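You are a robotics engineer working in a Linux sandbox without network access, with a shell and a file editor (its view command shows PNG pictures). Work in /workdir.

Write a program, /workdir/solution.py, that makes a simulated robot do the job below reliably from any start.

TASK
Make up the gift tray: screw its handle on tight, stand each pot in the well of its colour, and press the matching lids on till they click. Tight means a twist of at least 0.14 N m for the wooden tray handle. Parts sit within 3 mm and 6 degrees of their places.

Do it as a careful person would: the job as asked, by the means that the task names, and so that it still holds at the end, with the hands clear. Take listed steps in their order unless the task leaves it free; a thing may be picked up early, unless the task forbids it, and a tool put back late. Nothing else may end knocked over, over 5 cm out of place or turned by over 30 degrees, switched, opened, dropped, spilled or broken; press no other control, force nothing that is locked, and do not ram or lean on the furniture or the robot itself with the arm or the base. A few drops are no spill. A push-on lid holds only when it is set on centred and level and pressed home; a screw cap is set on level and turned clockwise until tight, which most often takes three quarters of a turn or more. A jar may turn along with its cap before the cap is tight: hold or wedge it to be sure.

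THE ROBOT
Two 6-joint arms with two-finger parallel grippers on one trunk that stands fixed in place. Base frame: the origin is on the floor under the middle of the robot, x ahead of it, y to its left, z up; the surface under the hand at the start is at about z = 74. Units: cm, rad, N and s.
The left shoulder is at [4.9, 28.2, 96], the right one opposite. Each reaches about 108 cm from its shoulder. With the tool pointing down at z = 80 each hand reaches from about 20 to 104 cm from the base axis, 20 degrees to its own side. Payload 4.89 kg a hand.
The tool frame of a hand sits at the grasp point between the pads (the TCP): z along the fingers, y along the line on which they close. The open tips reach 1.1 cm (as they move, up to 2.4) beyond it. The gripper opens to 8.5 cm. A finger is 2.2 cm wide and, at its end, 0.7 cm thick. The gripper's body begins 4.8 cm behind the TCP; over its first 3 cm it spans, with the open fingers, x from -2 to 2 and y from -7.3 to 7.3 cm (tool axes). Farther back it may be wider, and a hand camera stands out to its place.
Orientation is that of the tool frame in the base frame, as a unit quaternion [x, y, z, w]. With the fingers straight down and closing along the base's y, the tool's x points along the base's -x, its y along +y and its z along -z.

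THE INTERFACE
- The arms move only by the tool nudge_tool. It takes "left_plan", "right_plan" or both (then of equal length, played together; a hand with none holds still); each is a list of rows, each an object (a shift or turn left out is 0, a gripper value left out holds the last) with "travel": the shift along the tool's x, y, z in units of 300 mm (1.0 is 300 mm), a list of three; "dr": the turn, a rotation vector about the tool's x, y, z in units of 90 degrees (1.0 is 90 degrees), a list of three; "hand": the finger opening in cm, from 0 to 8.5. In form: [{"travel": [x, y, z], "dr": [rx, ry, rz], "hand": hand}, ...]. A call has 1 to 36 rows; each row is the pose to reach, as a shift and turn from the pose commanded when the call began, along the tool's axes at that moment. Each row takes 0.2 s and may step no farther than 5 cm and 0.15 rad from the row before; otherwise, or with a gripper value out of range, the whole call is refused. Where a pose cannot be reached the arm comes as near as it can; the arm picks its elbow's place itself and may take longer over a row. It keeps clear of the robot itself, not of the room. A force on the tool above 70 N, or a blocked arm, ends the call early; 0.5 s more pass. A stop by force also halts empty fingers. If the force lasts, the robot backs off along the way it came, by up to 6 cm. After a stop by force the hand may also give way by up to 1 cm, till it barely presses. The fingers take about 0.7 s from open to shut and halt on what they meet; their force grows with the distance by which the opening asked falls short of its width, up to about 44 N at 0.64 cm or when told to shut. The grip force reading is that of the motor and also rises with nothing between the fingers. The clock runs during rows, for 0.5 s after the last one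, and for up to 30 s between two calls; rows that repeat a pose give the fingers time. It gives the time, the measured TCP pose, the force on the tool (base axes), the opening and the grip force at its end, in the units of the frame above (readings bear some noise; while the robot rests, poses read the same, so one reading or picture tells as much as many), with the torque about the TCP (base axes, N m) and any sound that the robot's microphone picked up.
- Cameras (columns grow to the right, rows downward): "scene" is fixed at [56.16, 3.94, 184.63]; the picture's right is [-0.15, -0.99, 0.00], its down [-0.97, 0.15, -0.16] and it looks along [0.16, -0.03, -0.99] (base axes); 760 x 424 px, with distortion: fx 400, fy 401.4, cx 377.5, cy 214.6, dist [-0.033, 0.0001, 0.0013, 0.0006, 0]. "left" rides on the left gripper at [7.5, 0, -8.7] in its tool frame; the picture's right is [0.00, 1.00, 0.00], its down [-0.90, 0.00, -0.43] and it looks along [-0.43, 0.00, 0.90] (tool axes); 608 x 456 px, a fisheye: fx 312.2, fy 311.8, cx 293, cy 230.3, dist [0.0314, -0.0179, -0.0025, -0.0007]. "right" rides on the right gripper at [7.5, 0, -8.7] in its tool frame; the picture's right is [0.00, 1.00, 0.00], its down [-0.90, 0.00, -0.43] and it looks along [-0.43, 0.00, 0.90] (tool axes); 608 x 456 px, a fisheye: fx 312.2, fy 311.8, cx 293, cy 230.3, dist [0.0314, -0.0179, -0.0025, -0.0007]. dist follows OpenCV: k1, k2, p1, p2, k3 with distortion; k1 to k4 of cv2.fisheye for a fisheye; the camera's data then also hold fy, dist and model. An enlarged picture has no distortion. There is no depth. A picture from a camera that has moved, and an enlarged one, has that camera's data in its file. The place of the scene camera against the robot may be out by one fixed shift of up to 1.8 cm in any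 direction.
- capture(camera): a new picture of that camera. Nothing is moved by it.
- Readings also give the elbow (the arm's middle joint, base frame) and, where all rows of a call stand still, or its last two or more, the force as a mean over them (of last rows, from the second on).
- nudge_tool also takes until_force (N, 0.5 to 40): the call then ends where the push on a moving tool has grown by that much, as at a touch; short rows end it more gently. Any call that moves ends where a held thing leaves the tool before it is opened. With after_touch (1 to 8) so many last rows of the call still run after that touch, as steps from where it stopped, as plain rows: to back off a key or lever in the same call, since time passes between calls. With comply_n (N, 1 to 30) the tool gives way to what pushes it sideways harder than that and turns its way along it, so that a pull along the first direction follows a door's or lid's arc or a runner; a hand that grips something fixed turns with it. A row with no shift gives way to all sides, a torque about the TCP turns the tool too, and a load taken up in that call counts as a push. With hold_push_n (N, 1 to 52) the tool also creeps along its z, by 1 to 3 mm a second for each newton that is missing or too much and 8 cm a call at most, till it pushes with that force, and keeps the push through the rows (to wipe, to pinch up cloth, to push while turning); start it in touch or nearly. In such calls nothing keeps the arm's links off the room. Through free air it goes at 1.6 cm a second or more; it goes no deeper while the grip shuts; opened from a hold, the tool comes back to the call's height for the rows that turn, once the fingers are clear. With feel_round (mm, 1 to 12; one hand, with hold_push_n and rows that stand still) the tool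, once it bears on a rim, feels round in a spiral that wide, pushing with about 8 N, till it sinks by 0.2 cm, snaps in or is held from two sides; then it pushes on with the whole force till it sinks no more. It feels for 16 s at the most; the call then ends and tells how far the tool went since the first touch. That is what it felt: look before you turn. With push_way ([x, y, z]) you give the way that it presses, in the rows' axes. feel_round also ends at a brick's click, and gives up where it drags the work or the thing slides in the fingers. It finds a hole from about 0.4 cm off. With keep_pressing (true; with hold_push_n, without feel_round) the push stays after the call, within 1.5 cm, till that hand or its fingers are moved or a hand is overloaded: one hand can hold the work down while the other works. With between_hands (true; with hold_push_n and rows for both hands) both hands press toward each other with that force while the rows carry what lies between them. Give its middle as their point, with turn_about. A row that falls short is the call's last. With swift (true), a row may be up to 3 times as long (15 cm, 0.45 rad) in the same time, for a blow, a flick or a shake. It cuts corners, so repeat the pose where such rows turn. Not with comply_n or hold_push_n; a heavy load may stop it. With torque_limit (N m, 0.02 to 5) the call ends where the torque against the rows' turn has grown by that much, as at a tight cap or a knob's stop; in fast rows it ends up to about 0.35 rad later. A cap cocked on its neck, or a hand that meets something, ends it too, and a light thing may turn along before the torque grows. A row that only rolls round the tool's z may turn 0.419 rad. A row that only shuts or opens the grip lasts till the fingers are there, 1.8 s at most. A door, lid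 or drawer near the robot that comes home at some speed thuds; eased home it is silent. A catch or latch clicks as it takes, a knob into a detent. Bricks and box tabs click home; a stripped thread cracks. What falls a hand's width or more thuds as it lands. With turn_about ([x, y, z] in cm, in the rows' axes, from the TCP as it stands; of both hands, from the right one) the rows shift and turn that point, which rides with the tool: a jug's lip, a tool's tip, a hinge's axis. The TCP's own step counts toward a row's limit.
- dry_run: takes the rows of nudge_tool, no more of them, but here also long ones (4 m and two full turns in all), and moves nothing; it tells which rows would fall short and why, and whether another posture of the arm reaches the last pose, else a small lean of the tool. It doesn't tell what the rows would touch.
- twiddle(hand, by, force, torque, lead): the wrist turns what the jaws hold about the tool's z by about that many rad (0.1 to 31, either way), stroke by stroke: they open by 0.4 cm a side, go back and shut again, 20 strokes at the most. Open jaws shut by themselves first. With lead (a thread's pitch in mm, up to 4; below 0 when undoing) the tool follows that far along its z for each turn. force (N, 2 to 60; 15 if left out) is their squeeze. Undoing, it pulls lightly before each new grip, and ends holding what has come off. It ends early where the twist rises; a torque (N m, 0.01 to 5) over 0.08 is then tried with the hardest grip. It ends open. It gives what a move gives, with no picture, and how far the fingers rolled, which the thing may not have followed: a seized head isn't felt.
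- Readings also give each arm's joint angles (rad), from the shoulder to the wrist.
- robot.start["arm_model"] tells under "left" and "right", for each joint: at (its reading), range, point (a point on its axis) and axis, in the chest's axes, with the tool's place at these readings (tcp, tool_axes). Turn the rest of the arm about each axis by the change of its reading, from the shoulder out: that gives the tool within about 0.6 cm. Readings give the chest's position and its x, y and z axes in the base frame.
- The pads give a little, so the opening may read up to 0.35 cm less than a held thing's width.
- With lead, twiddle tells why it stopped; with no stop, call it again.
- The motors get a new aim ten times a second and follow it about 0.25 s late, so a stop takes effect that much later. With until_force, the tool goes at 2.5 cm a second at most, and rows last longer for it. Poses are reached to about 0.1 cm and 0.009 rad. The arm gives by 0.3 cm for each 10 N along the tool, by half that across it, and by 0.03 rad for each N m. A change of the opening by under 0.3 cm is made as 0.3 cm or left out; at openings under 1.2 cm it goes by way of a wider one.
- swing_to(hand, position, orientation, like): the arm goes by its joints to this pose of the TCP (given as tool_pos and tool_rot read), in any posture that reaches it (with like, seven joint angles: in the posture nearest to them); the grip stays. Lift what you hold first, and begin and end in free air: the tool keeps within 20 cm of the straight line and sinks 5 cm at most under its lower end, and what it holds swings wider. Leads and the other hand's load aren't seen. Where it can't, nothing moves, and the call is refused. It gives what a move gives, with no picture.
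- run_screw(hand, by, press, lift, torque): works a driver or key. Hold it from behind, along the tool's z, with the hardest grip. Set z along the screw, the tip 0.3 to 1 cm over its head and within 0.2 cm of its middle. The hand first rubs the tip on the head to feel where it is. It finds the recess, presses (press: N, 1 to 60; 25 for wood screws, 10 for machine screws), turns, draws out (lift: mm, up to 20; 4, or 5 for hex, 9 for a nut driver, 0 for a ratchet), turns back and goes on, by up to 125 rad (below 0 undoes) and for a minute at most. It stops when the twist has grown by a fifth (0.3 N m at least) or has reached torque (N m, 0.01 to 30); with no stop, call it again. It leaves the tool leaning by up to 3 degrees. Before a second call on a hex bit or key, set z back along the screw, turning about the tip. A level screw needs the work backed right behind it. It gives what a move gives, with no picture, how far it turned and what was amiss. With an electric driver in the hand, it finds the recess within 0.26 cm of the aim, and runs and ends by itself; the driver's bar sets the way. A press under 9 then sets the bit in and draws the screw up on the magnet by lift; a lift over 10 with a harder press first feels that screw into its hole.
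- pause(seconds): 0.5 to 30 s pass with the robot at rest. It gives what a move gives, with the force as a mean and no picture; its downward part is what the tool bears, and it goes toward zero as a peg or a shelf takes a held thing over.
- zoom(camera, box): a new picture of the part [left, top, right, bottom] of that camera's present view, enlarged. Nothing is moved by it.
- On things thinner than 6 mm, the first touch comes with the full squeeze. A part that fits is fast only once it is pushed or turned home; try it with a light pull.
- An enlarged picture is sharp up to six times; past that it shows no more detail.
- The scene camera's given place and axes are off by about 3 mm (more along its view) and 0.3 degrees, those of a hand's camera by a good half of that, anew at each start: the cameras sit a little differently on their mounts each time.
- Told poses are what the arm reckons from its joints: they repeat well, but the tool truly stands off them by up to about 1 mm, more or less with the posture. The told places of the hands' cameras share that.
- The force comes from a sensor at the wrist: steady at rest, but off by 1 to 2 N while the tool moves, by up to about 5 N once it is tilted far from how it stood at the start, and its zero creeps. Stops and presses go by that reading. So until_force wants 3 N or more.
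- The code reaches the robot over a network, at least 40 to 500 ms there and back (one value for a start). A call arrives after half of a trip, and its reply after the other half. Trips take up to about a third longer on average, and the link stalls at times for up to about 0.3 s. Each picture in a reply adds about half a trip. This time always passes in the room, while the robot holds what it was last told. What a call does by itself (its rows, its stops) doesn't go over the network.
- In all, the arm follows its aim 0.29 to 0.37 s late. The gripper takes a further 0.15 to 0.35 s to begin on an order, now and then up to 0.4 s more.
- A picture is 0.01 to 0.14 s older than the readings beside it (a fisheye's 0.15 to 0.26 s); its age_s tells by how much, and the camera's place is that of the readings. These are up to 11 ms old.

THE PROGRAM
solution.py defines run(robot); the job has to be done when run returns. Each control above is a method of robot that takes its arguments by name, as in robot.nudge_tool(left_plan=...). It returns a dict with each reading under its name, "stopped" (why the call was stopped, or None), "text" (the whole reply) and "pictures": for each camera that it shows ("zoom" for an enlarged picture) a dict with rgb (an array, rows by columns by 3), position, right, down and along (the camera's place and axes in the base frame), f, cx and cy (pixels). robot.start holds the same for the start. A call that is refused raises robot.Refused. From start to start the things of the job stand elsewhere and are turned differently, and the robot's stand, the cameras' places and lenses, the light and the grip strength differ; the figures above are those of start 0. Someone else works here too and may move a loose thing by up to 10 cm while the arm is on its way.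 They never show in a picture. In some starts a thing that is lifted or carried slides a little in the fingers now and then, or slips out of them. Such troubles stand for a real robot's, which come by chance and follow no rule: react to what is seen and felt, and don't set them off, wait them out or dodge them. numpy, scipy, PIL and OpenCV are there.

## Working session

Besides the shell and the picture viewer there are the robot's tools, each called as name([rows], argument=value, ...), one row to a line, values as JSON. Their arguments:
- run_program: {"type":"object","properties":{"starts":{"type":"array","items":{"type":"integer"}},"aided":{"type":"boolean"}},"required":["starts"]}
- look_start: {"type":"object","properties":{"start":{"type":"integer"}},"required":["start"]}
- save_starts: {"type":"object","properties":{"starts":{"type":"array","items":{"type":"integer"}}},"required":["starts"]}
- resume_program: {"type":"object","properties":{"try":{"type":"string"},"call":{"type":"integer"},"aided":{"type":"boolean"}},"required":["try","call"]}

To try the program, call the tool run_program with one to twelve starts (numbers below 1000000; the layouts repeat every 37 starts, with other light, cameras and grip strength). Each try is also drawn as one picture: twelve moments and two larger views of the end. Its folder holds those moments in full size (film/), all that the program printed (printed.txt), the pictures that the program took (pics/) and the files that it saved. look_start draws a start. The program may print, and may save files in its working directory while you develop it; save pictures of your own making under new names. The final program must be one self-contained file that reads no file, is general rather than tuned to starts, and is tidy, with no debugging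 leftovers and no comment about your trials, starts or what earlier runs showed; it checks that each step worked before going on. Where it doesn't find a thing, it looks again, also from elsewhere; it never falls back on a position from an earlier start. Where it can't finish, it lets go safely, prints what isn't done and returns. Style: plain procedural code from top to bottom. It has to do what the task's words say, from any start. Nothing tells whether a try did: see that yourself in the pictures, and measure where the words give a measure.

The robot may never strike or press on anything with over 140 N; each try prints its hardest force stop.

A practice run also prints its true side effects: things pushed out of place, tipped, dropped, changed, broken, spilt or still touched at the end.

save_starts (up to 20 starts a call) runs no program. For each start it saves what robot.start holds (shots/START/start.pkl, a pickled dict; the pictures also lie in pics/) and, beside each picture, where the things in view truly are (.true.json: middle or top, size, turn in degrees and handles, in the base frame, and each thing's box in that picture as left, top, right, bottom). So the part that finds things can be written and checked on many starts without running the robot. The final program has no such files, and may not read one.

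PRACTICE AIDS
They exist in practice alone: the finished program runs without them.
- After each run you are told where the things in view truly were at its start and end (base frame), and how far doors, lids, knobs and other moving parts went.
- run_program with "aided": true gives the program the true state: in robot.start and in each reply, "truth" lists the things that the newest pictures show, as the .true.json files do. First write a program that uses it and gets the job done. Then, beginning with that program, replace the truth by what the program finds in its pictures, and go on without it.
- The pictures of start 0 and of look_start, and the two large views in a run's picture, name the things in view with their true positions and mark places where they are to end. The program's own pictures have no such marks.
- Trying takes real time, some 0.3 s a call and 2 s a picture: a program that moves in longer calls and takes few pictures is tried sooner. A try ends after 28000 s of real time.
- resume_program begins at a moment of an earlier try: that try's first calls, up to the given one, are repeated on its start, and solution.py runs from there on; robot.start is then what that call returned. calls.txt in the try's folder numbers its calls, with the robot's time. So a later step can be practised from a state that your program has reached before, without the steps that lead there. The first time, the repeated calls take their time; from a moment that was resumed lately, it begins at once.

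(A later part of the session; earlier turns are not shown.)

```bash
cd /workdir && sed -n '/#46[0-9] /,/#583 /p' runs/036_start126/log.txt | grep -vE "match.*(find_|None)" | cut -c1-150 | sed -n 25,130p; ls runs/036_start126 | grep -E "^[fm]0(4[7-9]|5[0-7]).*jpg" | grep -v find_ | tr '\n' ' '
```

```text
  #493 1219.3 look_at/travel/follow right [94.92, -39.95, 95.12] F [-0.3, -0.3, -1.8] gap 8.48 0.0   
  #494 1220.9 look_at/travel/follow right [95.14, -39.6, 94.06] F [-0.3, -0.9, -0.9] gap 8.48 0.0   
  #496 1225.1 look_at/travel/follow right [102.15, -40.3, 93.75] F [0.0, 0.7, -1.7] gap 8.48 0.0   
  #497 1226.3 look_at/travel/follow right [102.22, -40.17, 93.7] F [-0.2, 1.3, -1.3] gap 8.48 0.1   
  #499 1232.1 look_at/travel/follow right [100.66, -35.85, 93.68] F [0.9, 0.3, -0.7] gap 8.48 0.1   
  #500 1233.7 look_at/travel/follow right [98.79, -35.29, 93.63] F [-0.3, -0.6, 0.5] gap 8.48 0.1   
FOUND #501 handle score 0.50 [106.55, -38.41, 75.57] slant 89 [] 11s
EXP fetch 4
  plan ('handle', 'wooden') cost inf None None
  relay ('handle', 'wooden') cost 3.4 right tilt 70 [65.57, 20.81, 75.51] z[0.5, -0.866, 0.012]
GRASP tilt 70 at 9.0 askew 0 dist 101
PICK_UP right ('handle', 'wooden') real 1173
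  #502 1251.3 pick_up/travel/follow right [102.52, -38.94, 82.48] F [-1.1, 0.4, -0.1] gap 8.48 0.1   
  #503 1253.4 g/pick_up/set_fingers right [102.52, -38.92, 82.46] F [-0.7, 0.4, 0.3] gap 4.8 0.0   
  match #504 see_part score 0.53 [111.69, -37.67, 75.39] z[-0.99, -0.139, 0.012] moved [0.24, 0.03, -0.12] 0.8s
  #505 1255.9 g/pick_up/follow right [102.56, -39.01, 82.47] F [-0.2, 0.5, -0.8] gap 4.8 0.1   
  #506 1259.2 pick_up/lower/follow right [102.61, -38.94, 77.03] F [-0.7, 0.5, -0.2] gap 4.8 0.1   
  match #507 see_part score 0.55 [111.53, -37.66, 75.56] z[-0.99, -0.143, 0.012] moved [-0.02, 0.02, 0.06] 0.5s
  #508 1262.3 g/pick_up/set_fingers right [102.6, -38.94, 77.09] F [0.0, 0.8, 0.2] gap 3.2 41.6   
LAY_DOWN right real 1190
  #509 1266.0 lay_down/travel/follow right [102.69, -38.92, 81.26] F [-0.6, 0.5, -1.7] gap 3.2 41.6   
  #510 1271.4 lay_down/travel/follow right [88.55, -21.9, 81.2] F [0.6, 0.9, -2.1] gap 3.2 41.4   
  #511 1276.8 lay_down/travel/follow right [89.63, 3.2, 81.19] F [-0.1, 1.8, -3.2] gap 3.2 40.7   
  #512 1281.8 lay_down/travel/follow right [70.1, 12.9, 81.19] F [-0.2, 0.8, -2.1] gap 3.2 41.3   
  #513 1287.1 lay_down/lower/follow right [70.13, 12.93, 77.08] F [-1.6, 2.2, 0.6] gap 3.2 41.2   
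  #514 1288.5 lay_down/lower/follow right [70.12, 12.92, 77.08] F [-0.3, 1.5, -0.3] gap 3.2 41.3   stopped in row 3 (right hand): the force on the too
  #515 1290.6 lay_down/let_go/set_fingers right [70.06, 12.82, 77.08] F [-0.2, 1.5, -1.9] gap 4.8 0.1   
  #516 1292.0 lay_down/let_go/follow right [70.74, 11.65, 80.78] F [0.0, 0.9, -1.9] gap 4.8 0.0   
FIND_CLOSELY ('handle', 'wooden') real 1215
  #517 1293.2 park/travel/follow right [70.73, 11.65, 83.46] F [0.2, 2.1, -1.5] gap 4.8 0.1   
  #518 1298.6 park/travel/follow right [44.54, -32.05, 97.2] F [0.0, 1.8, -1.1] gap 4.8 0.1   
  #519 1301.0 park/travel/follow right [36.05, -45.99, 102.07] F [-0.2, 1.5, -1.3] gap 4.8 0.2   
  #520 1302.6 find_closely/inspect/set_fingers left [35.97, 46.03, 102.14] F [0.1, 0.0, -0.1] gap 8.52 0.0   
  #521 1307.0 look_at/travel/follow left [70.65, 15.05, 94.15] F [-0.4, 0.3, -0.2] gap 8.52 0.0   
  #523 1310.9 look_at/travel/follow left [63.32, 16.18, 93.86] F [-0.7, 0.1, 0.5] gap 8.52 0.1   
  #525 1316.8 look_at/travel/follow left [65.61, 20.37, 93.74] F [0.1, 0.4, -0.8] gap 8.52 0.0   
  #526 1318.3 look_at/travel/follow left [65.89, 20.8, 93.79] F [0.2, 0.2, -1.1] gap 8.52 0.0   
FOUND #527 handle score 0.57 [68.11, 16.18, 75.57] slant 89 [] 11s
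  plan ('handle', 'wooden') cost 0.9 left tilt -55
GRASP tilt -55 at 9.4 askew 0 dist 67
PICK_UP left ('handle', 'wooden') real 1240
  #528 1333.3 pick_up/travel/follow left [70.28, 12.42, 82.72] F [-0.2, 0.7, 0.0] gap 8.52 0.0   
  #529 1335.4 g/pick_up/set_fingers left [70.32, 12.43, 82.73] F [-0.4, 0.2, -0.1] gap 4.84 0.0   
  match #530 see_part score 0.69 [65.58, 20.52, 75.26] z[0.509, -0.86, 0.012] moved [-0.03, 0.08, -0.25] 0.9s
  #531 1337.9 g/pick_up/follow left [70.32, 12.43, 82.73] F [-0.3, 0.5, -0.3] gap 4.84 0.1   
  #532 1341.4 pick_up/lower/follow left [70.42, 12.4, 76.92] F [0.1, 0.6, 0.2] gap 4.84 0.1   
  match #533 see_part score 0.70 [65.59, 20.52, 75.41] z[0.505, -0.863, 0.012] moved [-0.01, 0.03, -0.1] 0.6s
  #534 1345.3 g/pick_up/set_fingers left [70.41, 12.4, 76.93] F [-0.1, 0.6, 0.0] gap 3.2 41.7   
SET_DOWN left real 1256
  #535 1347.6 set_down/travel/follow left [70.38, 12.41, 81.85] F [0.2, 0.1, -0.1] gap 3.2 41.4   
  #536 1352.6 set_down/travel/follow left [79.82, -0.58, 89.52] F [-0.2, 0.2, -1.1] gap 3.2 42.6   
  match #537 see_load score 0.53 [80.45, -1.63, 79.99] z[-0.003, 0.004, 1.0] moved [0.09, -0.01, 0.08] 0.1s
  match #537 see_load score 0.61 [80.57, -1.85, 79.97] z[-0.003, 0.004, 1.0] moved [0.21, -0.24, 0.05] 0.2s
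  match #537 see_load score 0.60 [80.58, -1.86, 79.98] z[-0.009, 0.013, 1.0] moved [0.21, -0.24, 0.06] 3.4s
  match #537 see_tray score 0.60 [80.38, -1.43, 76.0] z[0.0, 0.0, 1.0] moved [-0.02, 0.1, 0.0] 0.2s
  #538 1356.8 set_down/travel/follow left [79.83, -0.6, 89.38] F [-0.4, 0.5, -0.8] gap 3.2 41.6   
  #539 1358.0 set_down/travel/follow left [79.78, -0.4, 89.36] F [-0.2, -0.2, -0.8] gap 3.2 42.2   
  #540 1361.7 set_down/lower/follow left [79.78, -0.41, 85.9] F [0.1, -0.5, 0.5] gap 3.2 42.1   stopped in row 13 (left hand): the force on the tool c
  match #541 see_load score 0.55 [80.43, -1.46, 76.37] z[-0.005, 0.004, 1.0] moved [0.0, 0.0, 0.0] 0.1s
  match #541 see_load score 0.56 [80.5, -1.58, 76.34] z[-0.005, 0.004, 1.0] moved [0.07, -0.12, -0.03] 0.3s
  match #541 see_load score 0.56 [80.52, -1.6, 76.35] z[-0.007, 0.008, 1.0] moved [0.09, -0.14, -0.02] 4.2s
  #542 1366.6 set_down/let_go/set_fingers left [79.78, -0.4, 85.88] F [0.0, -0.1, -0.3] gap 4.84 0.0   
  #543 1367.9 set_down/let_go/follow left [78.2, 2.44, 88.18] F [0.3, -0.2, -0.9] gap 4.84 0.1   
CHECK_SEAT left ('handle', 'wooden') real 1282
  match #544 check_seat score 0.62 [80.54, -1.62, 76.32] z[0.0, 0.0, 1.0] moved [0.17, -0.19, 0.31] 0.1s
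EXP fetched
  #545 1370.5 run/fit_part/set_fingers left [78.21, 2.46, 88.18] F [0.4, -0.3, -1.0] gap 8.52 0.0   
  #546 1372.7 run/fit_part/set_fingers right [36.07, -46.0, 102.07] F [-0.8, 1.2, -1.2] gap 8.48 0.1   
EXP put out 5
GRASP tilt -55 at 9.7 askew 0 dist 85
PICK_UP right ('handle', 'wooden') real 1285
  #547 1378.2 park/travel/follow left [39.32, 42.24, 100.96] F [0.2, 0.2, -0.4] gap 8.52 0.1   
  #548 1379.6 park/travel/follow left [36.04, 45.97, 102.21] F [0.4, 0.5, -0.1] gap 8.52 0.0   
  #549 1385.0 pick_up/travel/follow right [75.94, -6.6, 87.05] F [0.6, 2.6, -2.8] gap 8.48 0.0   
  #550 1386.4 pick_up/travel/follow right [79.63, -2.98, 85.76] F [0.5, 3.9, -1.8] gap 8.48 0.0   
  #551 1388.6 g/pick_up/set_fingers right [79.63, -2.97, 85.76] F [0.2, 3.6, -1.6] gap 4.8 0.1   
  match #552 see_part score 0.57 [80.58, -1.21, 76.11] z[0.0, 0.0, 1.0] moved [0.03, 0.41, 0.11] 0.1s
  #553 1390.3 g/pick_up/follow right [79.88, -2.19, 85.82] F [0.0, 3.1, -2.6] gap 4.8 0.0   
  #554 1391.9 pick_up/lower/follow right [79.9, -2.32, 85.77] F [1.0, 3.5, -2.0] gap 4.8 0.1   
  match #555 see_part score 0.57 [80.57, -1.26, 76.11] z[0.0, 0.0, 1.0] moved [-0.24, -0.39, 0.11] 0.1s
  #556 1395.3 g/pick_up/set_fingers right [79.9, -2.31, 85.79] F [0.7, 4.1, -1.9] gap 3.16 42.1   
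LAY_DOWN right real 1297
  #557 1398.0 lay_down/travel/follow right [79.91, -2.28, 89.78] F [0.0, 3.2, -3.4] gap 3.16 41.4   
  #558 1403.4 lay_down/travel/follow right [92.44, -19.16, 85.73] F [-0.5, 1.2, -2.1] gap 3.16 41.4   
  #559 1407.1 lay_down/travel/follow right [100.54, -32.06, 81.94] F [0.1, -0.2, 0.4] gap 3.16 41.5   
  #560 1408.3 lay_down/travel/follow right [100.54, -32.02, 81.64] F [-0.8, -1.0, 0.9] gap 3.16 41.6   
  #561 1413.7 lay_down/lower/follow right [100.58, -32.13, 77.32] F [0.5, -0.4, 0.4] gap 3.16 41.6   
  #562 1415.7 lay_down/lower/follow right [100.51, -32.07, 76.84] F [0.4, -0.5, 2.2] gap 3.16 41.4   stopped in row 6 (right hand): the force on the t
  #563 1417.6 lay_down/let_go/set_fingers right [100.51, -32.07, 76.84] F [0.0, 0.0, 0.9] gap 4.8 0.0   
  #564 1418.8 lay_down/let_go/follow right [99.45, -29.99, 80.04] F [0.1, -0.5, 0.1] gap 4.8 0.1   
CLEAR_HANDS real 1313
  #565 1420.8 g/clear_hands/set_fingers right [99.46, -29.98, 80.06] F [0.0, -0.7, 0.3] gap 6.0 0.0   
  #566 1421.9 park/travel/follow right [99.46, -30.01, 83.75] F [0.3, -0.4, 0.4] gap 6.0 0.2   
  #567 1427.3 park/travel/follow right [49.6, -42.54, 97.31] F [-0.2, 0.1, -1.1] gap 6.0 0.1   
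  #568 1429.5 park/travel/follow right [36.04, -45.99, 102.21] F [0.8, 0.1, -1.1] gap 6.0 0.1   
  #569 1430.6 park/travel/follow right [35.98, -46.03, 102.02] F [0.4, 0.6, -0.5] gap 6.0 0.0   
SURVEY real 1318
  #570 1432.2 overlook/overlook/set_fingers left [36.04, 45.98, 102.21] F [0.1, 0.3, -0.6] gap 8.52 0.1   
  #571 1437.4 overlook/travel/follow left [80.7, 47.62, 101.75] F [-0.3, 0.7, -1.0] gap 8.52 0.1   
  #574 1440.4 overlook/travel/follow left [80.73, 30.72, 104.54] F [0.5, 0.4, -0.3] gap 8.52 0.2   
  #577 1443.6 overlook/travel/follow left [81.1, 11.06, 103.71] F [0.3, 0.9, -0.4] gap 8.52 0.0   
  #580 1449.8 park/travel/follow left [39.86, 43.12, 102.3] F [0.5, 0.4, -0.1] gap 8.52 0.0   
  #581 1451.2 park/travel/follow left [35.98, 45.94, 102.14] F [0.4, 0.2, -0.3] gap 8.52 0.0   
  #582 1453.4 overlook/overlook/set_fingers right [36.01, -45.99, 102.05] F [0.5, 0.9, -1.3] gap 8.48 0.1   
  #583 1458.7 overlook/travel/follow right [78.69, -46.5, 103.78] F [0.5, 0.2, -1.1] gap 8.48 0.1   
f0501_handle.jpg f0527_handle.jpg m0504_277_see_part.jpg m0507_278_see_part.jpg m0530_279_see_part.jpg m0533_280_see_part.jpg m0537_281_see_load.jpg m0537_282_see_load.jpg m0537_283_see_load.jpg m0537_284_see_tray.jpg m0541_285_see_load.jpg m0541_286_see_load.jpg m0541_287_see_load.jpg m0544_288_check_seat.jpg m0552_289_see_part.jpg m0555_290_see_part.jpg 
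```

```bash
cd /workdir && ls runs/036_start126 | head -100 && sed -n 455,575p runs/036_start126/calls.txt | cut -c1-200
```

```text
calls.txt
f0064_handle.jpg
f0064_handle.pk
f0117_handle.jpg
f0117_handle.pk
f0191_handle.jpg
f0191_handle.pk
f0218_handle.jpg
f0218_handle.pk
f0295_handle.jpg
f0295_handle.pk
f0390_handle.jpg
f0390_handle.pk
f0501_handle.jpg
f0501_handle.pk
f0527_handle.jpg
f0527_handle.pk
f0605_handle.jpg
f0605_handle.pk
film
film.png
log.txt
m0007_013_find_parts.jpg
m0007_013_find_parts.pk
m0007_018_find_parts.jpg
m0007_018_find_parts.pk
m0009_011_find_parts.jpg
m0009_011_find_parts.pk
m0009_012_find_parts.jpg
m0009_012_find_parts.pk
m0010_014_find_parts.jpg
m0010_014_find_parts.pk
m0010_015_find_parts.jpg
m0010_015_find_parts.pk
m0010_017_find_parts.jpg
m0010_017_find_parts.pk
m0010_038_find_parts.jpg
m0010_038_find_parts.pk
m0019_020_find_parts.jpg
m0019_020_find_parts.pk
m0019_021_find_parts.jpg
m0019_021_find_parts.pk
m0019_025_find_parts.jpg
m0019_025_find_parts.pk
m0019_031_find_parts.jpg
m0019_031_find_parts.pk
m0019_035_find_parts.jpg
m0019_035_find_parts.pk
m0021_022_find_parts.jpg
m0021_022_find_parts.pk
m0021_024_find_parts.jpg
m0021_024_find_parts.pk
m0021_026_find_parts.jpg
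m0021_026_find_parts.pk
m0021_027_find_parts.jpg
m0021_027_find_parts.pk
m0021_029_find_parts.jpg
m0021_029_find_parts.pk
m0021_033_find_parts.jpg
m0021_033_find_parts.pk
m0021_039_find_parts.jpg
m0021_039_find_parts.pk
m0022_019_find_parts.jpg
m0022_019_find_parts.pk
m0022_023_find_parts.jpg
m0022_023_find_parts.pk
m0022_028_find_parts.jpg
m0022_028_find_parts.pk
m0022_030_find_parts.jpg
m0022_030_find_parts.pk
m0022_032_find_parts.jpg
m0022_032_find_parts.pk
m0025_016_find_parts.jpg
m0025_016_find_parts.pk
m0025_034_find_parts.jpg
m0025_034_find_parts.pk
m0025_037_find_parts.jpg
m0025_037_find_parts.pk
m0026_036_find_parts.jpg
m0026_036_find_parts.pk
m0031_001_sight_dots.jpg
m0031_001_sight_dots.pk
m0033_002_sight_dots.jpg
m0033_002_sight_dots.pk
m0035_003_sight_dots.jpg
m0035_003_sight_dots.pk
m0038_004_sight_dots.jpg
m0038_004_sight_dots.pk
m0040_005_sight_dots.jpg
m0040_005_sight_dots.pk
m0045_006_sight_dots.jpg
m0045_006_sight_dots.pk
m0047_007_sight_dots.jpg
m0047_007_sight_dots.pk
m0049_008_sight_dots.jpg
m0049_008_sight_dots.pk
m0053_009_sight_dots.jpg
m0053_009_sight_dots.pk
m0055_010_sight_dots.jpg
m0055_010_sight_dots.pk
455 1135.6 s nudge_tool
456 1137.1 s nudge_tool
457 1139.1 s nudge_tool
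458 1140.2 s nudge_tool
459 1142.2 s nudge_tool
460 1143.4 s nudge_tool
461 1148.8 s nudge_tool
462 1150.0 s nudge_tool
463 1151.6 s nudge_tool
464 1156.6 s nudge_tool
465 1157.8 s nudge_tool
466 1158.0 s zoom
467 1158.4 s zoom
468 1160.8 s nudge_tool
469 1162.0 s nudge_tool
470 1162.3 s zoom
471 1162.8 s zoom
472 1165.3 s nudge_tool
473 1166.5 s nudge_tool
474 1166.7 s zoom
475 1167.2 s zoom
476 1172.7 s nudge_tool
477 1173.8 s nudge_tool
478 1176.4 s nudge_tool
479 1181.6 s nudge_tool
480 1181.9 s zoom
481 1182.3 s zoom
482 1184.8 s nudge_tool
483 1186.0 s nudge_tool
484 1186.4 s zoom
485 1186.8 s zoom
486 1189.1 s nudge_tool
487 1190.3 s nudge_tool
488 1190.5 s zoom
489 1191.0 s zoom
490 1196.5 s nudge_tool
491 1197.7 s nudge_tool
492 1213.8 s nudge_tool
493 1219.3 s nudge_tool
494 1220.9 s nudge_tool
495 1221.2 s zoom
496 1225.1 s nudge_tool
497 1226.3 s nudge_tool
498 1226.5 s zoom
499 1232.1 s nudge_tool
500 1233.7 s nudge_tool
501 1234.0 s zoom
502 1251.3 s nudge_tool
503 1253.4 s nudge_tool
504 1253.7 s zoom
505 1255.9 s nudge_tool
506 1259.2 s nudge_tool
507 1259.5 s zoom
508 1262.3 s nudge_tool
509 1266.0 s nudge_tool
510 1271.4 s nudge_tool
511 1276.8 s nudge_tool
512 1281.8 s nudge_tool
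513 1287.1 s nudge_tool
514 1288.5 s nudge_tool
515 1290.6 s nudge_tool
516 1292.0 s nudge_tool
517 1293.2 s nudge_tool
518 1298.6 s nudge_tool
519 1301.0 s nudge_tool
520 1302.6 s nudge_tool
521 1307.0 s nudge_tool
522 1307.2 s zoom
523 1310.9 s nudge_tool
524 1311.2 s zoom
525 1316.8 s nudge_tool
526 1318.3 s nudge_tool
527 1318.6 s zoom
528 1333.3 s nudge_tool
529 1335.4 s nudge_tool
530 1335.7 s zoom
531 1337.9 s nudge_tool
532 1341.4 s nudge_tool
533 1341.7 s zoom
534 1345.3 s nudge_tool
535 1347.6 s nudge_tool
536 1352.6 s nudge_tool
537 1352.9 s zoom
538 1356.8 s nudge_tool
539 1358.0 s nudge_tool
540 1361.7 s nudge_tool
541 1362.0 s zoom
542 1366.6 s nudge_tool
543 1367.9 s nudge_tool
544 1368.2 s zoom
545 1370.5 s nudge_tool
546 1372.7 s nudge_tool
547 1378.2 s nudge_tool
548 1379.6 s nudge_tool
549 1385.0 s nudge_tool
550 1386.4 s nudge_tool
551 1388.6 s nudge_tool
552 1388.8 s zoom
553 1390.3 s nudge_tool
554 1391.9 s nudge_tool
555 1392.2 s zoom
556 1395.3 s nudge_tool
557 1398.0 s nudge_tool
558 1403.4 s nudge_tool
559 1407.1 s nudge_tool
560 1408.3 s nudge_tool
561 1413.7 s nudge_tool
562 1415.7 s nudge_tool
563 1417.6 s nudge_tool
564 1418.8 s nudge_tool
565 1420.8 s nudge_tool
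566 1421.9 s nudge_tool
567 1427.3 s nudge_tool
568 1429.5 s nudge_tool
569 1430.6 s nudge_tool
570 1432.2 s nudge_tool
571 1437.4 s nudge_tool
572 1437.7 s zoom
573 1438.1 s zoom
574 1440.4 s nudge_tool
575 1440.7 s zoom
```

```bash
cd /workdir && wc -l src/*.py && cat dev/build.sh && cat src/1_model.py
```

```text
  202 src/1_model.py
  332 src/2_see.py
  277 src/3_move.py
  189 src/4_look.py
  385 src/5_job.py
 1385 total
#!/bin/sh
cd /workdir; cat src/[0-9]*.py > dev/final.py
if [ "$1" = final ]; then cp dev/final.py solution.py; else cat dev/final.py dev/debug.py > solution.py; fi
python3 -m py_compile solution.py && wc -l dev/final.py
"""Makes up the gift tray: screws the handle on, stands the pots in their wells, presses the lids on.

Units are cm, rad and N. A pose is a 4 x 4 matrix. The handle, the pots and the lids are round
about their own z, which starts at their foot; the tray's frame lies in the middle of its top.
"""
import itertools
from collections import Counter

import cv2
import numpy as np
from scipy.ndimage import maximum_filter
from scipy.optimize import least_squares, linear_sum_assignment
from scipy.sparse import coo_array
from scipy.sparse.csgraph import dijkstra
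from scipy.spatial import cKDTree
from scipy.spatial.transform import Rotation

X, Y, Z = np.eye(3)
ORIGIN = np.zeros(3)
SIDES = {'left': 1, 'right': -1}

# The furniture and the tray.
TABLE_TOP, TABLE_DEPTH, TABLE_WIDTH = 74.0, 64.0, 87.0
CARD_WIDTH, CARD_HEIGHT, CARD_LEAN = 42.0, 24.0, 0.7
TRAY_TOP, TRAY_RADIUS, STUD_TOP = 76.0, 13.2, 78.3
DOT_RING, DOT_RADIUS, WELL_RING = 4.54, 0.95, 8.52

# The colours, in the order of the card, with rough RGB values.
COLOURS = {'purple': (95, 50, 125), 'yellow': (215, 175, 40), 'blue': (45, 90, 175), 'red': (180, 45, 45),
           'black': (45, 45, 48), 'white': (210, 210, 205), 'orange': (215, 105, 35), 'green': (55, 130, 65)}
PLAIN_TINTS = np.log(np.array(list(COLOURS.values())) + 10)
WOOD = (80, 49, 32)
HANDLE = ('handle', 'wooden')
PARTS = [HANDLE] + [(kind, colour) for kind in ('pot', 'lid') for colour in COLOURS]

# Each kind of part: its radius along its axis, and the height of its foot over the tray's top when seated.
PROFILE = {'handle': np.array([(0, 1.5), (1.6, 1.5), (2.2, 0.88), (3.7, 0.82), (5.15, 0.78), (6.9, 0.98),
                               (7.72, 1.6), (9.4, 1.6), (9.6, 1.5), (9.9, 0.85)]),
           'pot': np.array([(0, 2.1), (4.25, 2.37)]),
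           'lid': np.array([(0, 2.73), (1.1, 2.73), (1.22, 2.62)])}
LENGTH = {kind: profile[-1, 0] for kind, profile in PROFILE.items()}
SEAT_HEIGHT = {'handle': 0.0, 'pot': -1.27, 'lid': 2.12}

# The slants of its axis at which each kind lies still, and one from which a lid on its edge drops right side up.
RESTS = {'handle': (1.559, 0), 'pot': (1.51, 0), 'lid': (0, np.pi)}
ON_EDGE = 1.2

# For each kind: its width, the opening that passes round it, and the opening asked to hold it.
WIDTH = {'handle': 3.2, 'pot': 4.6, 'lid': 5.44}
OPENING = {'handle': 4.8, 'pot': 6.0, 'lid': 6.5}
SQUEEZE = {'handle': 2.4, 'pot': 4.0, 'lid': 4.9}

# The angles to which a held part may swing between the fingers by its own weight.
SWINGS = {'handle': (-0.25, 0, 0.25), 'pot': (0,), 'lid': (0,)}

# How high a load is carried over the table, and how high anything passes over other things.
CARRY_HEIGHT, OVERHEAD = 2.0, 1.2
HOVER = {'handle': 3.6, 'pot': 2.5, 'lid': 2.4}

# The reach that an arm has to have to spare above the handle to screw it on.
SPARE_REACH = 0.7

# The least score at which a part counts as found, from high above and from near by.
FAR_SCORE = {'handle': 0.38, 'pot': 0.3, 'lid': 0.36}
NEAR_SCORE = {'handle': 0.26, 'pot': 0.29, 'lid': 0.46}

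state = {}      # the robot, its last reading and its cameras
things = {}     # the pose of the table, the card, the tray and each part that has been found
loads = {}      # for a hand that holds a part: the part and its pose in the tool's frame
seated = set()  # parts that sit in their places
done = set()    # parts that also are tight or have clicked


# ---------------------------------------------------------------- geometry

def shift(vector):
    vector = np.asarray(vector, float)
    pose = np.tile(np.eye(4), vector.shape[:-1] + (1, 1))
    pose[..., :3, 3] = vector
    return pose


def turn(axis, angle=1.0):
    vector = np.multiply.outer(angle, axis)
    pose = shift(0 * vector)
    pose[..., :3, :3] = Rotation.from_rotvec(vector).as_matrix()
    return pose


def placed(pose, points):
    return points @ pose[..., :3, :3].swapaxes(-1, -2) + pose[..., None, :3, 3]


def place(pose):
    return pose[..., :3, 3]


def rotation_vector(pose):
    return Rotation.from_matrix(pose[..., :3, :3]).as_rotvec()


def slant(pose):
    """The angle between a pose's z and the vertical."""
    return np.arccos(np.clip(pose[2, 2], -1, 1))


def apart(a, b):
    return np.linalg.norm((place(a) - place(b))[..., :2], axis=-1)


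def middle_of(kind, pose):
    return place(pose @ shift(LENGTH[kind] / 2 * Z))


def circle(radius, centre=ORIGIN, count=48):
    angles = np.arange(count) * 2 * np.pi / count
    return centre + radius * np.stack([np.cos(angles), np.sin(angles), 0 * angles], -1)


def rings(circles, count):
    """A wire shape: short strokes along level circles, each given by its radius and centre."""
    points = np.array([circle(radius, centre, count) for radius, centre in circles])
    along = np.roll(points, -1, 1) - np.roll(points, 1, 1)
    return np.stack([points, points + along / 100], 2).reshape(-1, 2, 3)


def lines(corners, count):
    """A wire shape: short strokes along the lines from corner to corner."""
    corners = np.array(corners, float)
    shares = ((np.arange(count) + 0.5) / count)[:, None] + [0, 0.001]
    return np.vstack([a + shares[..., None] * (b - a) for a, b in zip(corners, corners[1:])])


def solid(profile):
    """A solid shape: a stack of circles."""
    heights = np.union1d(profile[:, 0], np.arange(0, profile[-1, 0], 0.15))
    return np.array([circle(np.interp(h, *profile.T), h * Z, 90) for h in heights])


def arcs(*circles):
    """Strokes along circles for a camera that lies toward x, and from which end of the axis each stroke shows.

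    Each circle has a height, a radius and a mark for its near and its far half: 1 shows from the top end,
    -1 from the foot end, 0 from both and None never.
    """
    circles = np.array(circles, float)
    strokes = rings([(radius, height * Z) for height, radius in circles[:, :2]], 22)
    marks = np.where(circle(1, count=22)[:, 0] > 0, circles[:, 2:3], circles[:, 3:]).ravel()
    return strokes[np.isfinite(marks)], marks[np.isfinite(marks)]


def sketch(kind, *circles):
    """These arcs together with the two flanks of a part."""
    strokes, marks = arcs(*circles)
    heights = np.arange(0.2, LENGTH[kind] - 0.1, 0.4)[:, None] + [0, 0.006]
    radii = np.interp(heights, *PROFILE[kind].T)
    flanks = np.vstack([np.stack([0.14 * radii, side * radii, heights], -1) for side in (0.99, -0.99)])
    return np.vstack([strokes, flanks]), np.append(marks, np.zeros(len(flanks)))


def middle_height(kind, tilts):
    """How high the middle of a slanted part is above its lowest point."""
    heights, radii = PROFILE[kind].T
    outer = np.multiply.outer
    return np.max(outer(np.sin(tilts), radii) + outer(np.cos(tilts), LENGTH[kind] / 2 - heights), -1)


def resting(kind, tilt, yaws=(0,)):
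    """The poses of a slanted part that touches the floor with its middle over the origin."""
    return turn(Z, np.array(yaws)) @ shift(middle_height(kind, tilt) * Z) @ turn(Y, tilt) @ shift(-LENGTH[kind] / 2 * Z)


BODY = {kind: solid(profile) for kind, profile in PROFILE.items()}
OUTLINE = {kind: body[[*range(0, len(body) - 4, 8), -1], ::6].reshape(-1, 3) for kind, body in BODY.items()}
DOT_PLACES = circle(DOT_RING, count=8)
DOT = rings([(DOT_RADIUS, ORIGIN)], 40)
DOTS = rings([(DOT_RADIUS, centre) for centre in DOT_PLACES], 20)
WELL_PLACES = circle(WELL_RING, count=8)
TRAY_NEAR = np.vstack([DOTS, rings([(2.34, centre - 0.15 * Z) for centre in WELL_PLACES], 24)])
TRAY = np.vstack([DOTS[::2], lines(circle(TRAY_RADIUS, count=16)[[*range(1, 16, 2), 1]], 10)])
TABLE = lines([(x, y * TABLE_WIDTH / 2, 0) for x, y in ((40, 1), (0, 1), (0, -1), (40, -1))], 30)
CARD = lines([(0, CARD_WIDTH / 2, 0), (0, -CARD_WIDTH / 2, 0)], 60)
LOOKS = {'handle': BODY['handle'], 'lid': BODY['lid'],
         'pot': rings([(radius, 4.25 * Z) for radius in (1.105, 2.22, 2.37)], 40)}
FAR_LOOKS = dict(LOOKS, pot=rings([(radius, 4.25 * Z) for radius in (1.105, 2.1)], 40))
SKETCH = {'handle': sketch('handle', (0, 1.5, 0, -1), (1.6, 1.5, None, 1), (7.72, 1.6, None, -1), (9.5, 1.55, None, 1)),
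          'pot': sketch('pot', (0, 2.1, 0, -1), (1.76, 2.25, 0, None), (3.05, 2.33, 0, None), (4.03, 2.37, 0, None),
                        (4.25, 2.38, 0, 1), (4.25, 2.22, 1, 1), (4.25, 1.105, 1, 1)),
          'lid': sketch('lid', (0.03, 2.72, 0, -1), (1.19, 2.72, 0, 1))}
PAINT = {'handle': arcs((0.8, 0.4, 0, None), (4.5, 0.4, 0, None), (8.5, 0.4, 0, None)),
         'pot': arcs((2, 2.27, 0, None), (2.8, 2.32, 0, None), (4.25, 0.7, 1, 1)),
         'lid': arcs((0.6, 2.2, 0, 0), (0.6, 1.2, 0, None))}
HOLLOW = arcs((0.2, 2.45, None, 0), (0.45, 2.2, None, 0), (1.1, 2.3, None, 0))
DOWN = turn(Y, np.pi)
SPINS = turn(Z, np.radians(np.arange(0, 360, 4)))

# The ways to put a part on the table, the best first. From each of them it can be taken on to the one before.
COMPASS = np.radians(np.arange(0, 360, 30))
STANCES = {'handle': [resting('handle', RESTS['handle'][0], COMPASS)],
           'pot': [resting('pot', 0), resting('pot', RESTS['pot'][0], COMPASS[5:8])],
           'lid': [resting('lid', 0), resting('lid', ON_EDGE, COMPASS), resting('lid', np.pi)]}
```

```bash
cd /workdir && cat src/3_move.py
```

```text
# ---------------------------------------------------------------- room and reach

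def finger_reach(gap):
    """How far the fingertips stand out beyond the TCP."""
    return np.sqrt(5.715 ** 2 - (gap / 2 - 0.6) ** 2) - 3.32


def hand_points(gap):
    """Points all over the gripper and its camera, in the tool's frame."""
    half, tip = gap / 2, finger_reach(gap)
    ends = [(1.1, half, tip), (1.1, half + 0.7, tip), (0.7, half + 1.3, tip - 0.7)]
    backs = lines([ends[-1], (1.4, half + 3.3, tip - 4.2), (1.4, min(7.0, 6.1 + 0.14 * gap), -6 - 0.33 * gap)], 6)[:, 0]
    pads = [(1.1, half + y, tip - z) for y in (0, 1.2) for z in (1.4, 2.8)]
    joints = [(2, half + y, tip - z) for y in (0.4, 1.9) for z in (4.1, 5.6)]
    palm = [(2, y, z) for y in (0, 2, 4) for z in (-4.8, -6.6)]
    quarter = np.vstack([ends, backs, pads, joints, palm])
    gripper = np.vstack([quarter * [x, y, 1] for x in (-1, 0, 1) for y in (-1, 1)])
    boxes = list(itertools.product((-5.5, -3.3, 6.3, 8, 9.8), (-2, 0, 2), (-8.3, -11.7)))
    return np.vstack([gripper, boxes, circle(3.8, -10.3 * Z, 12), circle(4.5, -17 * Z, 12), circle(6, -24 * Z, 12)])


def obstacles(cloud, skip):
    """Upright prisms that stand for the tray and the parts near these points: how far off each is, and its top."""
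    prisms, cylinders = [], []
    if 'tray' in things:
        sides = circle(1, count=8)[:4] @ things['tray'][:3, :3].T
        outward = abs((cloud - place(things['tray'])) @ sides.T).max(-1)
        prisms.append((outward - TRAY_RADIUS * np.cos(np.pi / 8), TRAY_TOP))
        cylinders.append((place(things['tray']), 1.2, STUD_TOP))
    for part in PARTS:
        if part in things and part not in skip:
            for height, radius in PROFILE[part[0]]:
                centre = placed(things[part], height * Z)[0]
                cylinders.append((centre, radius, centre[2] + radius * np.sin(slant(things[part]))))
    x, y, _ = np.moveaxis(cloud, -1, 0)
    low, high = cloud.min((0, 1)), cloud.max((0, 1))
    return prisms + [(np.hypot(x - centre[0], y - centre[1]) - radius, top) for centre, radius, top in cylinders
                     if np.all(np.maximum(low - centre, centre - high)[:2] < radius + 4)]


def off_card(cloud):
    """How far these points lie in front of the card's face, beside it and above it."""
    behind, aside, up = np.moveaxis(placed(np.linalg.inv(things['card']), cloud), -1, 0)
    return np.array([0.8 * (up * CARD_LEAN - behind), abs(aside) - CARD_WIDTH / 2, up - CARD_HEIGHT]) - 0.7


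def clearances(poses, points, skip=()):
    """For each pose, how near these points come to the table, the card, the tray and each bit of each part."""
    cloud = placed(poses, points)
    gaps = [cloud[..., 2] - TABLE_TOP, off_card(cloud).max(0)]
    gaps += [np.maximum(distance, cloud[..., 2] - top) for distance, top in obstacles(cloud, skip)]
    return np.min(gaps, -1).T


def lift_needed(poses, points, skip, height, margin):
    """By how much each pose has to rise for these points to be that high above the table and to pass over all else."""
    cloud = placed(poses, points)
    lifts = TABLE_TOP + height - cloud[..., 2]
    if 'card' in things:
        before, beside, above = off_card(cloud) - margin
        lifts = np.maximum(lifts, np.where(beside < 0, np.minimum(-before / (0.8 * CARD_LEAN), -above), -np.inf))
    for distance, top in obstacles(cloud, skip):
        lifts = np.maximum(lifts, np.where(distance < margin, top + OVERHEAD - cloud[..., 2], -np.inf))
    return lifts.max(-1)


def arm_base(side):
    return np.array([6, 42 * SIDES[side], 96])


def posture(side, poses):
    """At these tool poses: the arm's spare reach, its wrist's roll and whether it clears the table and itself."""
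    mirror = np.array([1, SIDES[side], 1])
    along, across = poses[..., :3, 2] * mirror, poses[..., :3, 0] * mirror
    wrist = (place(poses) - arm_base(side)) * mirror - 24.2 * along
    distance = np.maximum(np.linalg.norm(wrist[..., :2], axis=-1), 13.5)
    heading = np.arctan2(wrist[..., 1], wrist[..., 0]) + np.arcsin(13.4 / distance)
    ahead = turn(Z, heading)[..., :3, :3]
    link = np.cross(ahead[..., 1], along)
    link /= np.linalg.norm(link, axis=-1, keepdims=True)
    end = wrist + 10 * link
    spare = 81.7 - np.hypot(np.sum(end * ahead[..., 0], -1), end[..., 2])
    roll = np.arctan2(np.sum(np.cross(link, across) * along, -1), np.sum(link * across, -1))
    off_table, off_trunk = end[..., 2] + arm_base(side)[2] > TABLE_TOP + 11.5, heading > -0.72
    off_forearm = np.sum(along * ahead[..., 1], -1) < 0.74
    return spare, roll, off_table & off_trunk & off_forearm


def within_reach(side, poses):
    """The poses, drawn toward the arm's base where they lie beyond its reach."""
    for _ in range(3):
        inward = (arm_base(side) - place(poses)) * [1, 1, 0]
        missing = np.maximum(0.4 - posture(side, poses)[0], 0)
        poses = shift(inward * (missing / np.linalg.norm(inward, axis=-1))[..., None]) @ poses
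    return poses


def best_pose(side, poses, gap, skip=()):
    """The cost and the index of the tool pose that leaves the most room and reach. An impossible one costs inf."""
    spare, roll, clear = posture(side, poses)
    spare = np.minimum(spare, posture(side, shift(3 * Z) @ poses)[0])
    askew = np.maximum(abs(poses[:, 2, 1]) - 0.13, 0)
    costs = (2 * np.exp(-np.maximum(spare, 0) / 2) + 0.03 * roll ** 2 + 0.1 * abs(roll - posture(side, tool(side))[1])
             + 20 * askew)
    able = clear & (spare > 0.5) & (abs(roll) < 2.75) & (poses[:, 2, 2] < -0.35) & (askew <= 0.3 * (HANDLE in skip))
    costs[~able] = np.inf
    if able.any():
        room = clearances(poses[able], hand_points(gap), skip)
        costs[able] += np.where(room.min(1) > 0.1, np.exp(-room / 0.6).sum(1), np.inf)
    return costs.min(), costs.argmin()


# ---------------------------------------------------------------- moving

def act(control, **arguments):
    reply = getattr(state['robot'], control)(**arguments)
    if 'left_tool_pos' in reply:
        state['reading'] = reply
    if 'snap' in str(reply.get('heard')) and state['part'][0] == 'lid':
        seated.add(state['part'])
        done.add(state['part'])
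    return reply


def tool(side):
    position, quaternion = state['reading'][side + '_tool_pos'], state['reading'][side + '_tool_rot']
    return shift(position + state['offset'][side]) @ turn(Rotation.from_quat(quaternion).as_rotvec())


def finger_gap(side):
    return state['reading'][side + '_finger_gap']


def set_fingers(side, gap):
    act('nudge_tool', **{side + '_plan': [{'hand': gap}] * 3})
    state['asked'][side] = gap


def holds(side, kind):
    return state['asked'][side] + 0.15 < finger_gap(side) < WIDTH[kind] + 0.3


def unload(side):
    part, held = loads.pop(side)
    things[part] = tool(side) @ held
    return part


def nudge(side, poses, **options):
    plan = [{'travel': (place(row) / 30).tolist(), 'dr': (rotation_vector(row) / (np.pi / 2)).tolist()}
            for row in np.linalg.inv(tool(side)) @ poses]
    return act('nudge_tool', **{side + '_plan': plan}, **options)


def follow(side, path, touch=None):
    """Moves through these poses. With touch (N) it stops where it meets something, and tells whether it did."""
    poses = [tool(side)]
    for goal in path:
        start = poses[-1]
        way, twist = place(goal) - place(start), rotation_vector(np.linalg.inv(start) @ goal)
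        count = np.ceil(max(np.linalg.norm(way) / (1.6 if side in loads else 4), np.linalg.norm(twist) / 0.125, 1))
        poses += [shift(share * way) @ start @ turn(twist, share) for share in np.arange(1, count + 1) / count]
    poses = within_reach(side, np.array(poses[1:]))
    for leg in np.split(poses, range(22, len(poses), 22)):
        reply = nudge(side, leg, **({'until_force': touch} if touch else {}))
        if side in loads and not holds(side, loads[side][0][0]):
            raise RuntimeError('the %s %s slipped out of the fingers' % unload(side)[::-1])
        if reply['stopped'] and touch:
            return True
        if reply['stopped'] or np.linalg.norm(reply[side + '_contact_force']) > 9:
            nudge(side, shift(np.outer([1, 2, 3], Z)) @ tool(side))
            raise RuntimeError('the %s arm met something' % side)
        if 'out of reach' in reply['text'] and np.linalg.norm(place(leg[-1]) - place(tool(side))) > 0.5:
            raise RuntimeError('the %s arm fell short' % side)
    return False


def blend(start, goal, laps, stations):
    """A pose for each station: an x, a y and a share of the way, by which the height, the yaw and the lean change."""
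    ends = []
    for pose in (start, goal):
        quaternion = Rotation.from_matrix((pose @ DOWN)[:3, :3]).as_quat()
        yaw = 2 * np.arctan2(quaternion[2], quaternion[3])
        ends.append(np.array([pose[2, 3], *rotation_vector(turn(Z, -yaw) @ pose @ DOWN), yaw]))
    change = ends[1] - ends[0]
    change[4] = (change[4] + np.pi) % (2 * np.pi) - np.pi + 2 * np.pi * laps
    values = ends[0] + stations[:, 2:] * change
    return shift(np.hstack([stations[:, :2], values[:, :1]])) @ turn(Z, values[:, 4]) @ turn(values[:, 1:4]) @ DOWN


def way_round(side, goal, laps, points):
    """Stations of a way on which a load stays low over the bare table for as long as it can."""
    part, held = loads[side]
    ends = place(np.array([tool(side), goal]))[:, :2]
    (x0, y0), (x1, y1) = ends.min(0) - 16, ends.max(0) + 16
    spots = np.vstack([ends, np.mgrid[x0:x1:1.5, y0:y1:1.5].reshape(2, -1).T])
    far = np.linalg.norm(spots[:, None] - ends, axis=-1)
    stations = np.column_stack([spots, far[:, 0] / (far.sum(1) + 1e-6)])
    stations[1, 2] = 1
    poses = blend(tool(side), goal, laps, stations)
    lifts = lift_needed(poses, points, [part], CARRY_HEIGHT, np.minimum(0.5 + far.min(1, keepdims=True) / 4, 1.7))
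    excess = placed(poses, points)[..., 2].min(1) + lifts - TABLE_TOP - CARRY_HEIGHT
    spare, roll, clear = posture(side, shift(np.outer(lifts, Z)) @ poses)
    costs = (1 + 6 * (excess > 0.1) + 2 * excess + 3 * np.maximum(4 - room_on_table(place(poses @ held)), 0)
             + 100 * ((spare < 0.5) | (abs(roll) > 2.85) | ~clear))
    a, b = cKDTree(spots).query_pairs(3.5, output_type='ndarray').T
    steps = coo_array(((costs[a] + costs[b]) * (np.linalg.norm(spots[a] - spots[b], axis=1) + 0.01), (a, b)),
                      (len(spots),) * 2)
    onward = dijkstra(steps, directed=False, indices=1, return_predecessors=True)[1]
    way = [0]
    while way[-1] != 1:
        way.append(onward[way[-1]])
    return stations[way]


def travel(side, goal):
    """Goes to the goal, or to a free place right above it. A load is carried low, so that it cannot fall far."""
    points, skip, height, pace = hand_points(finger_gap(side)), [], 7, 3
    if side in loads:
        part, held = loads[side]
        points = np.vstack([points, *placed(turn(Y, SWINGS[part[0]]) @ held, OUTLINE[part[0]])])
        skip, height, pace = [part], CARRY_HEIGHT, 1.3
    start = tool(side)
    for laps in (0, 1, -1):
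        stations = np.array([[*place(start)[:2], 0], [*place(goal)[:2], 1]])
        marks = blend(start, goal, laps, np.linspace(*stations, 30))
        swing = np.linalg.norm(rotation_vector(np.linalg.inv(marks[:-1]) @ marks[1:]), axis=1).sum()
        if side in loads and apart(start, goal) > 3:
            stations = way_round(side, goal, laps, points)
        rows = np.linalg.norm(np.diff(stations, axis=0) * [1 / pace, 1 / pace, swing / 0.115], axis=1) + 1e-3
        rows = np.append(0, np.cumsum(rows))
        even = np.linspace(0, rows[-1], int(rows[-1]) + 2)
        stations = np.transpose([np.interp(even, rows, values) for values in stations.T])
        path = within_reach(side, blend(start, goal, laps, stations))
        roll = posture(side, path)[1]
        if abs(roll[1:]).max() < 2.9 and abs(np.diff(roll)).max() < 1:
            break
    else:
        raise RuntimeError('the %s arm has no clear way' % side)
    margins = np.minimum(0.4 + np.minimum(apart(path, start), apart(path, goal)) / 4, 1.2)
    needed = path[:, 2, 3] + lift_needed(path, points, skip, height, margins[:, None])
    needed[-1] = max(needed[-1], goal[2, 3])
    end = shift((needed[-1] - path[-1, 2, 3]) * Z) @ path[-1]
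    wanted = min(start[2, 3], goal[2, 3]) if side in loads else path[:, 2, 3]
    path[:, 2, 3] = np.maximum(maximum_filter(needed, 3), wanted)
    for leg in (path[:1], path[1:], end[None]):
        if len(leg) > 1 or np.linalg.norm(place(leg[0]) - place(tool(side))) > 0.1:
            follow(side, leg)


def lower(side, goal, beyond, care):
    """Comes straight down on the goal, slowly for the last few cm (care), and on beyond it until it touches.

    Gives the height above the goal at which it touched something, or None.
    """
    start = place(tool(side))[2] - place(goal)[2]
    heights = [*np.arange(start, care, -1.5)[1:], *np.linspace(care, -beyond, int((care + beyond) / 0.2) + 1)]
    if follow(side, shift(np.outer(heights, Z)) @ goal, touch=4):
        return place(tool(side))[2] - place(goal)[2]
    return None


def press(side, force):
    act('nudge_tool', **{side + '_plan': [{}] * 6}, hold_push_n=force, keep_pressing=True,
        push_way=(-Z @ tool(side)[:3, :3]).tolist())


def park(side):
    goal = shift([36, 46 * SIDES[side], 102]) @ DOWN
    if np.linalg.norm(place(goal) - place(tool(side))) > 2:
        travel(side, goal)


def other(side):
    return 'left' if side == 'right' else 'right'
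```

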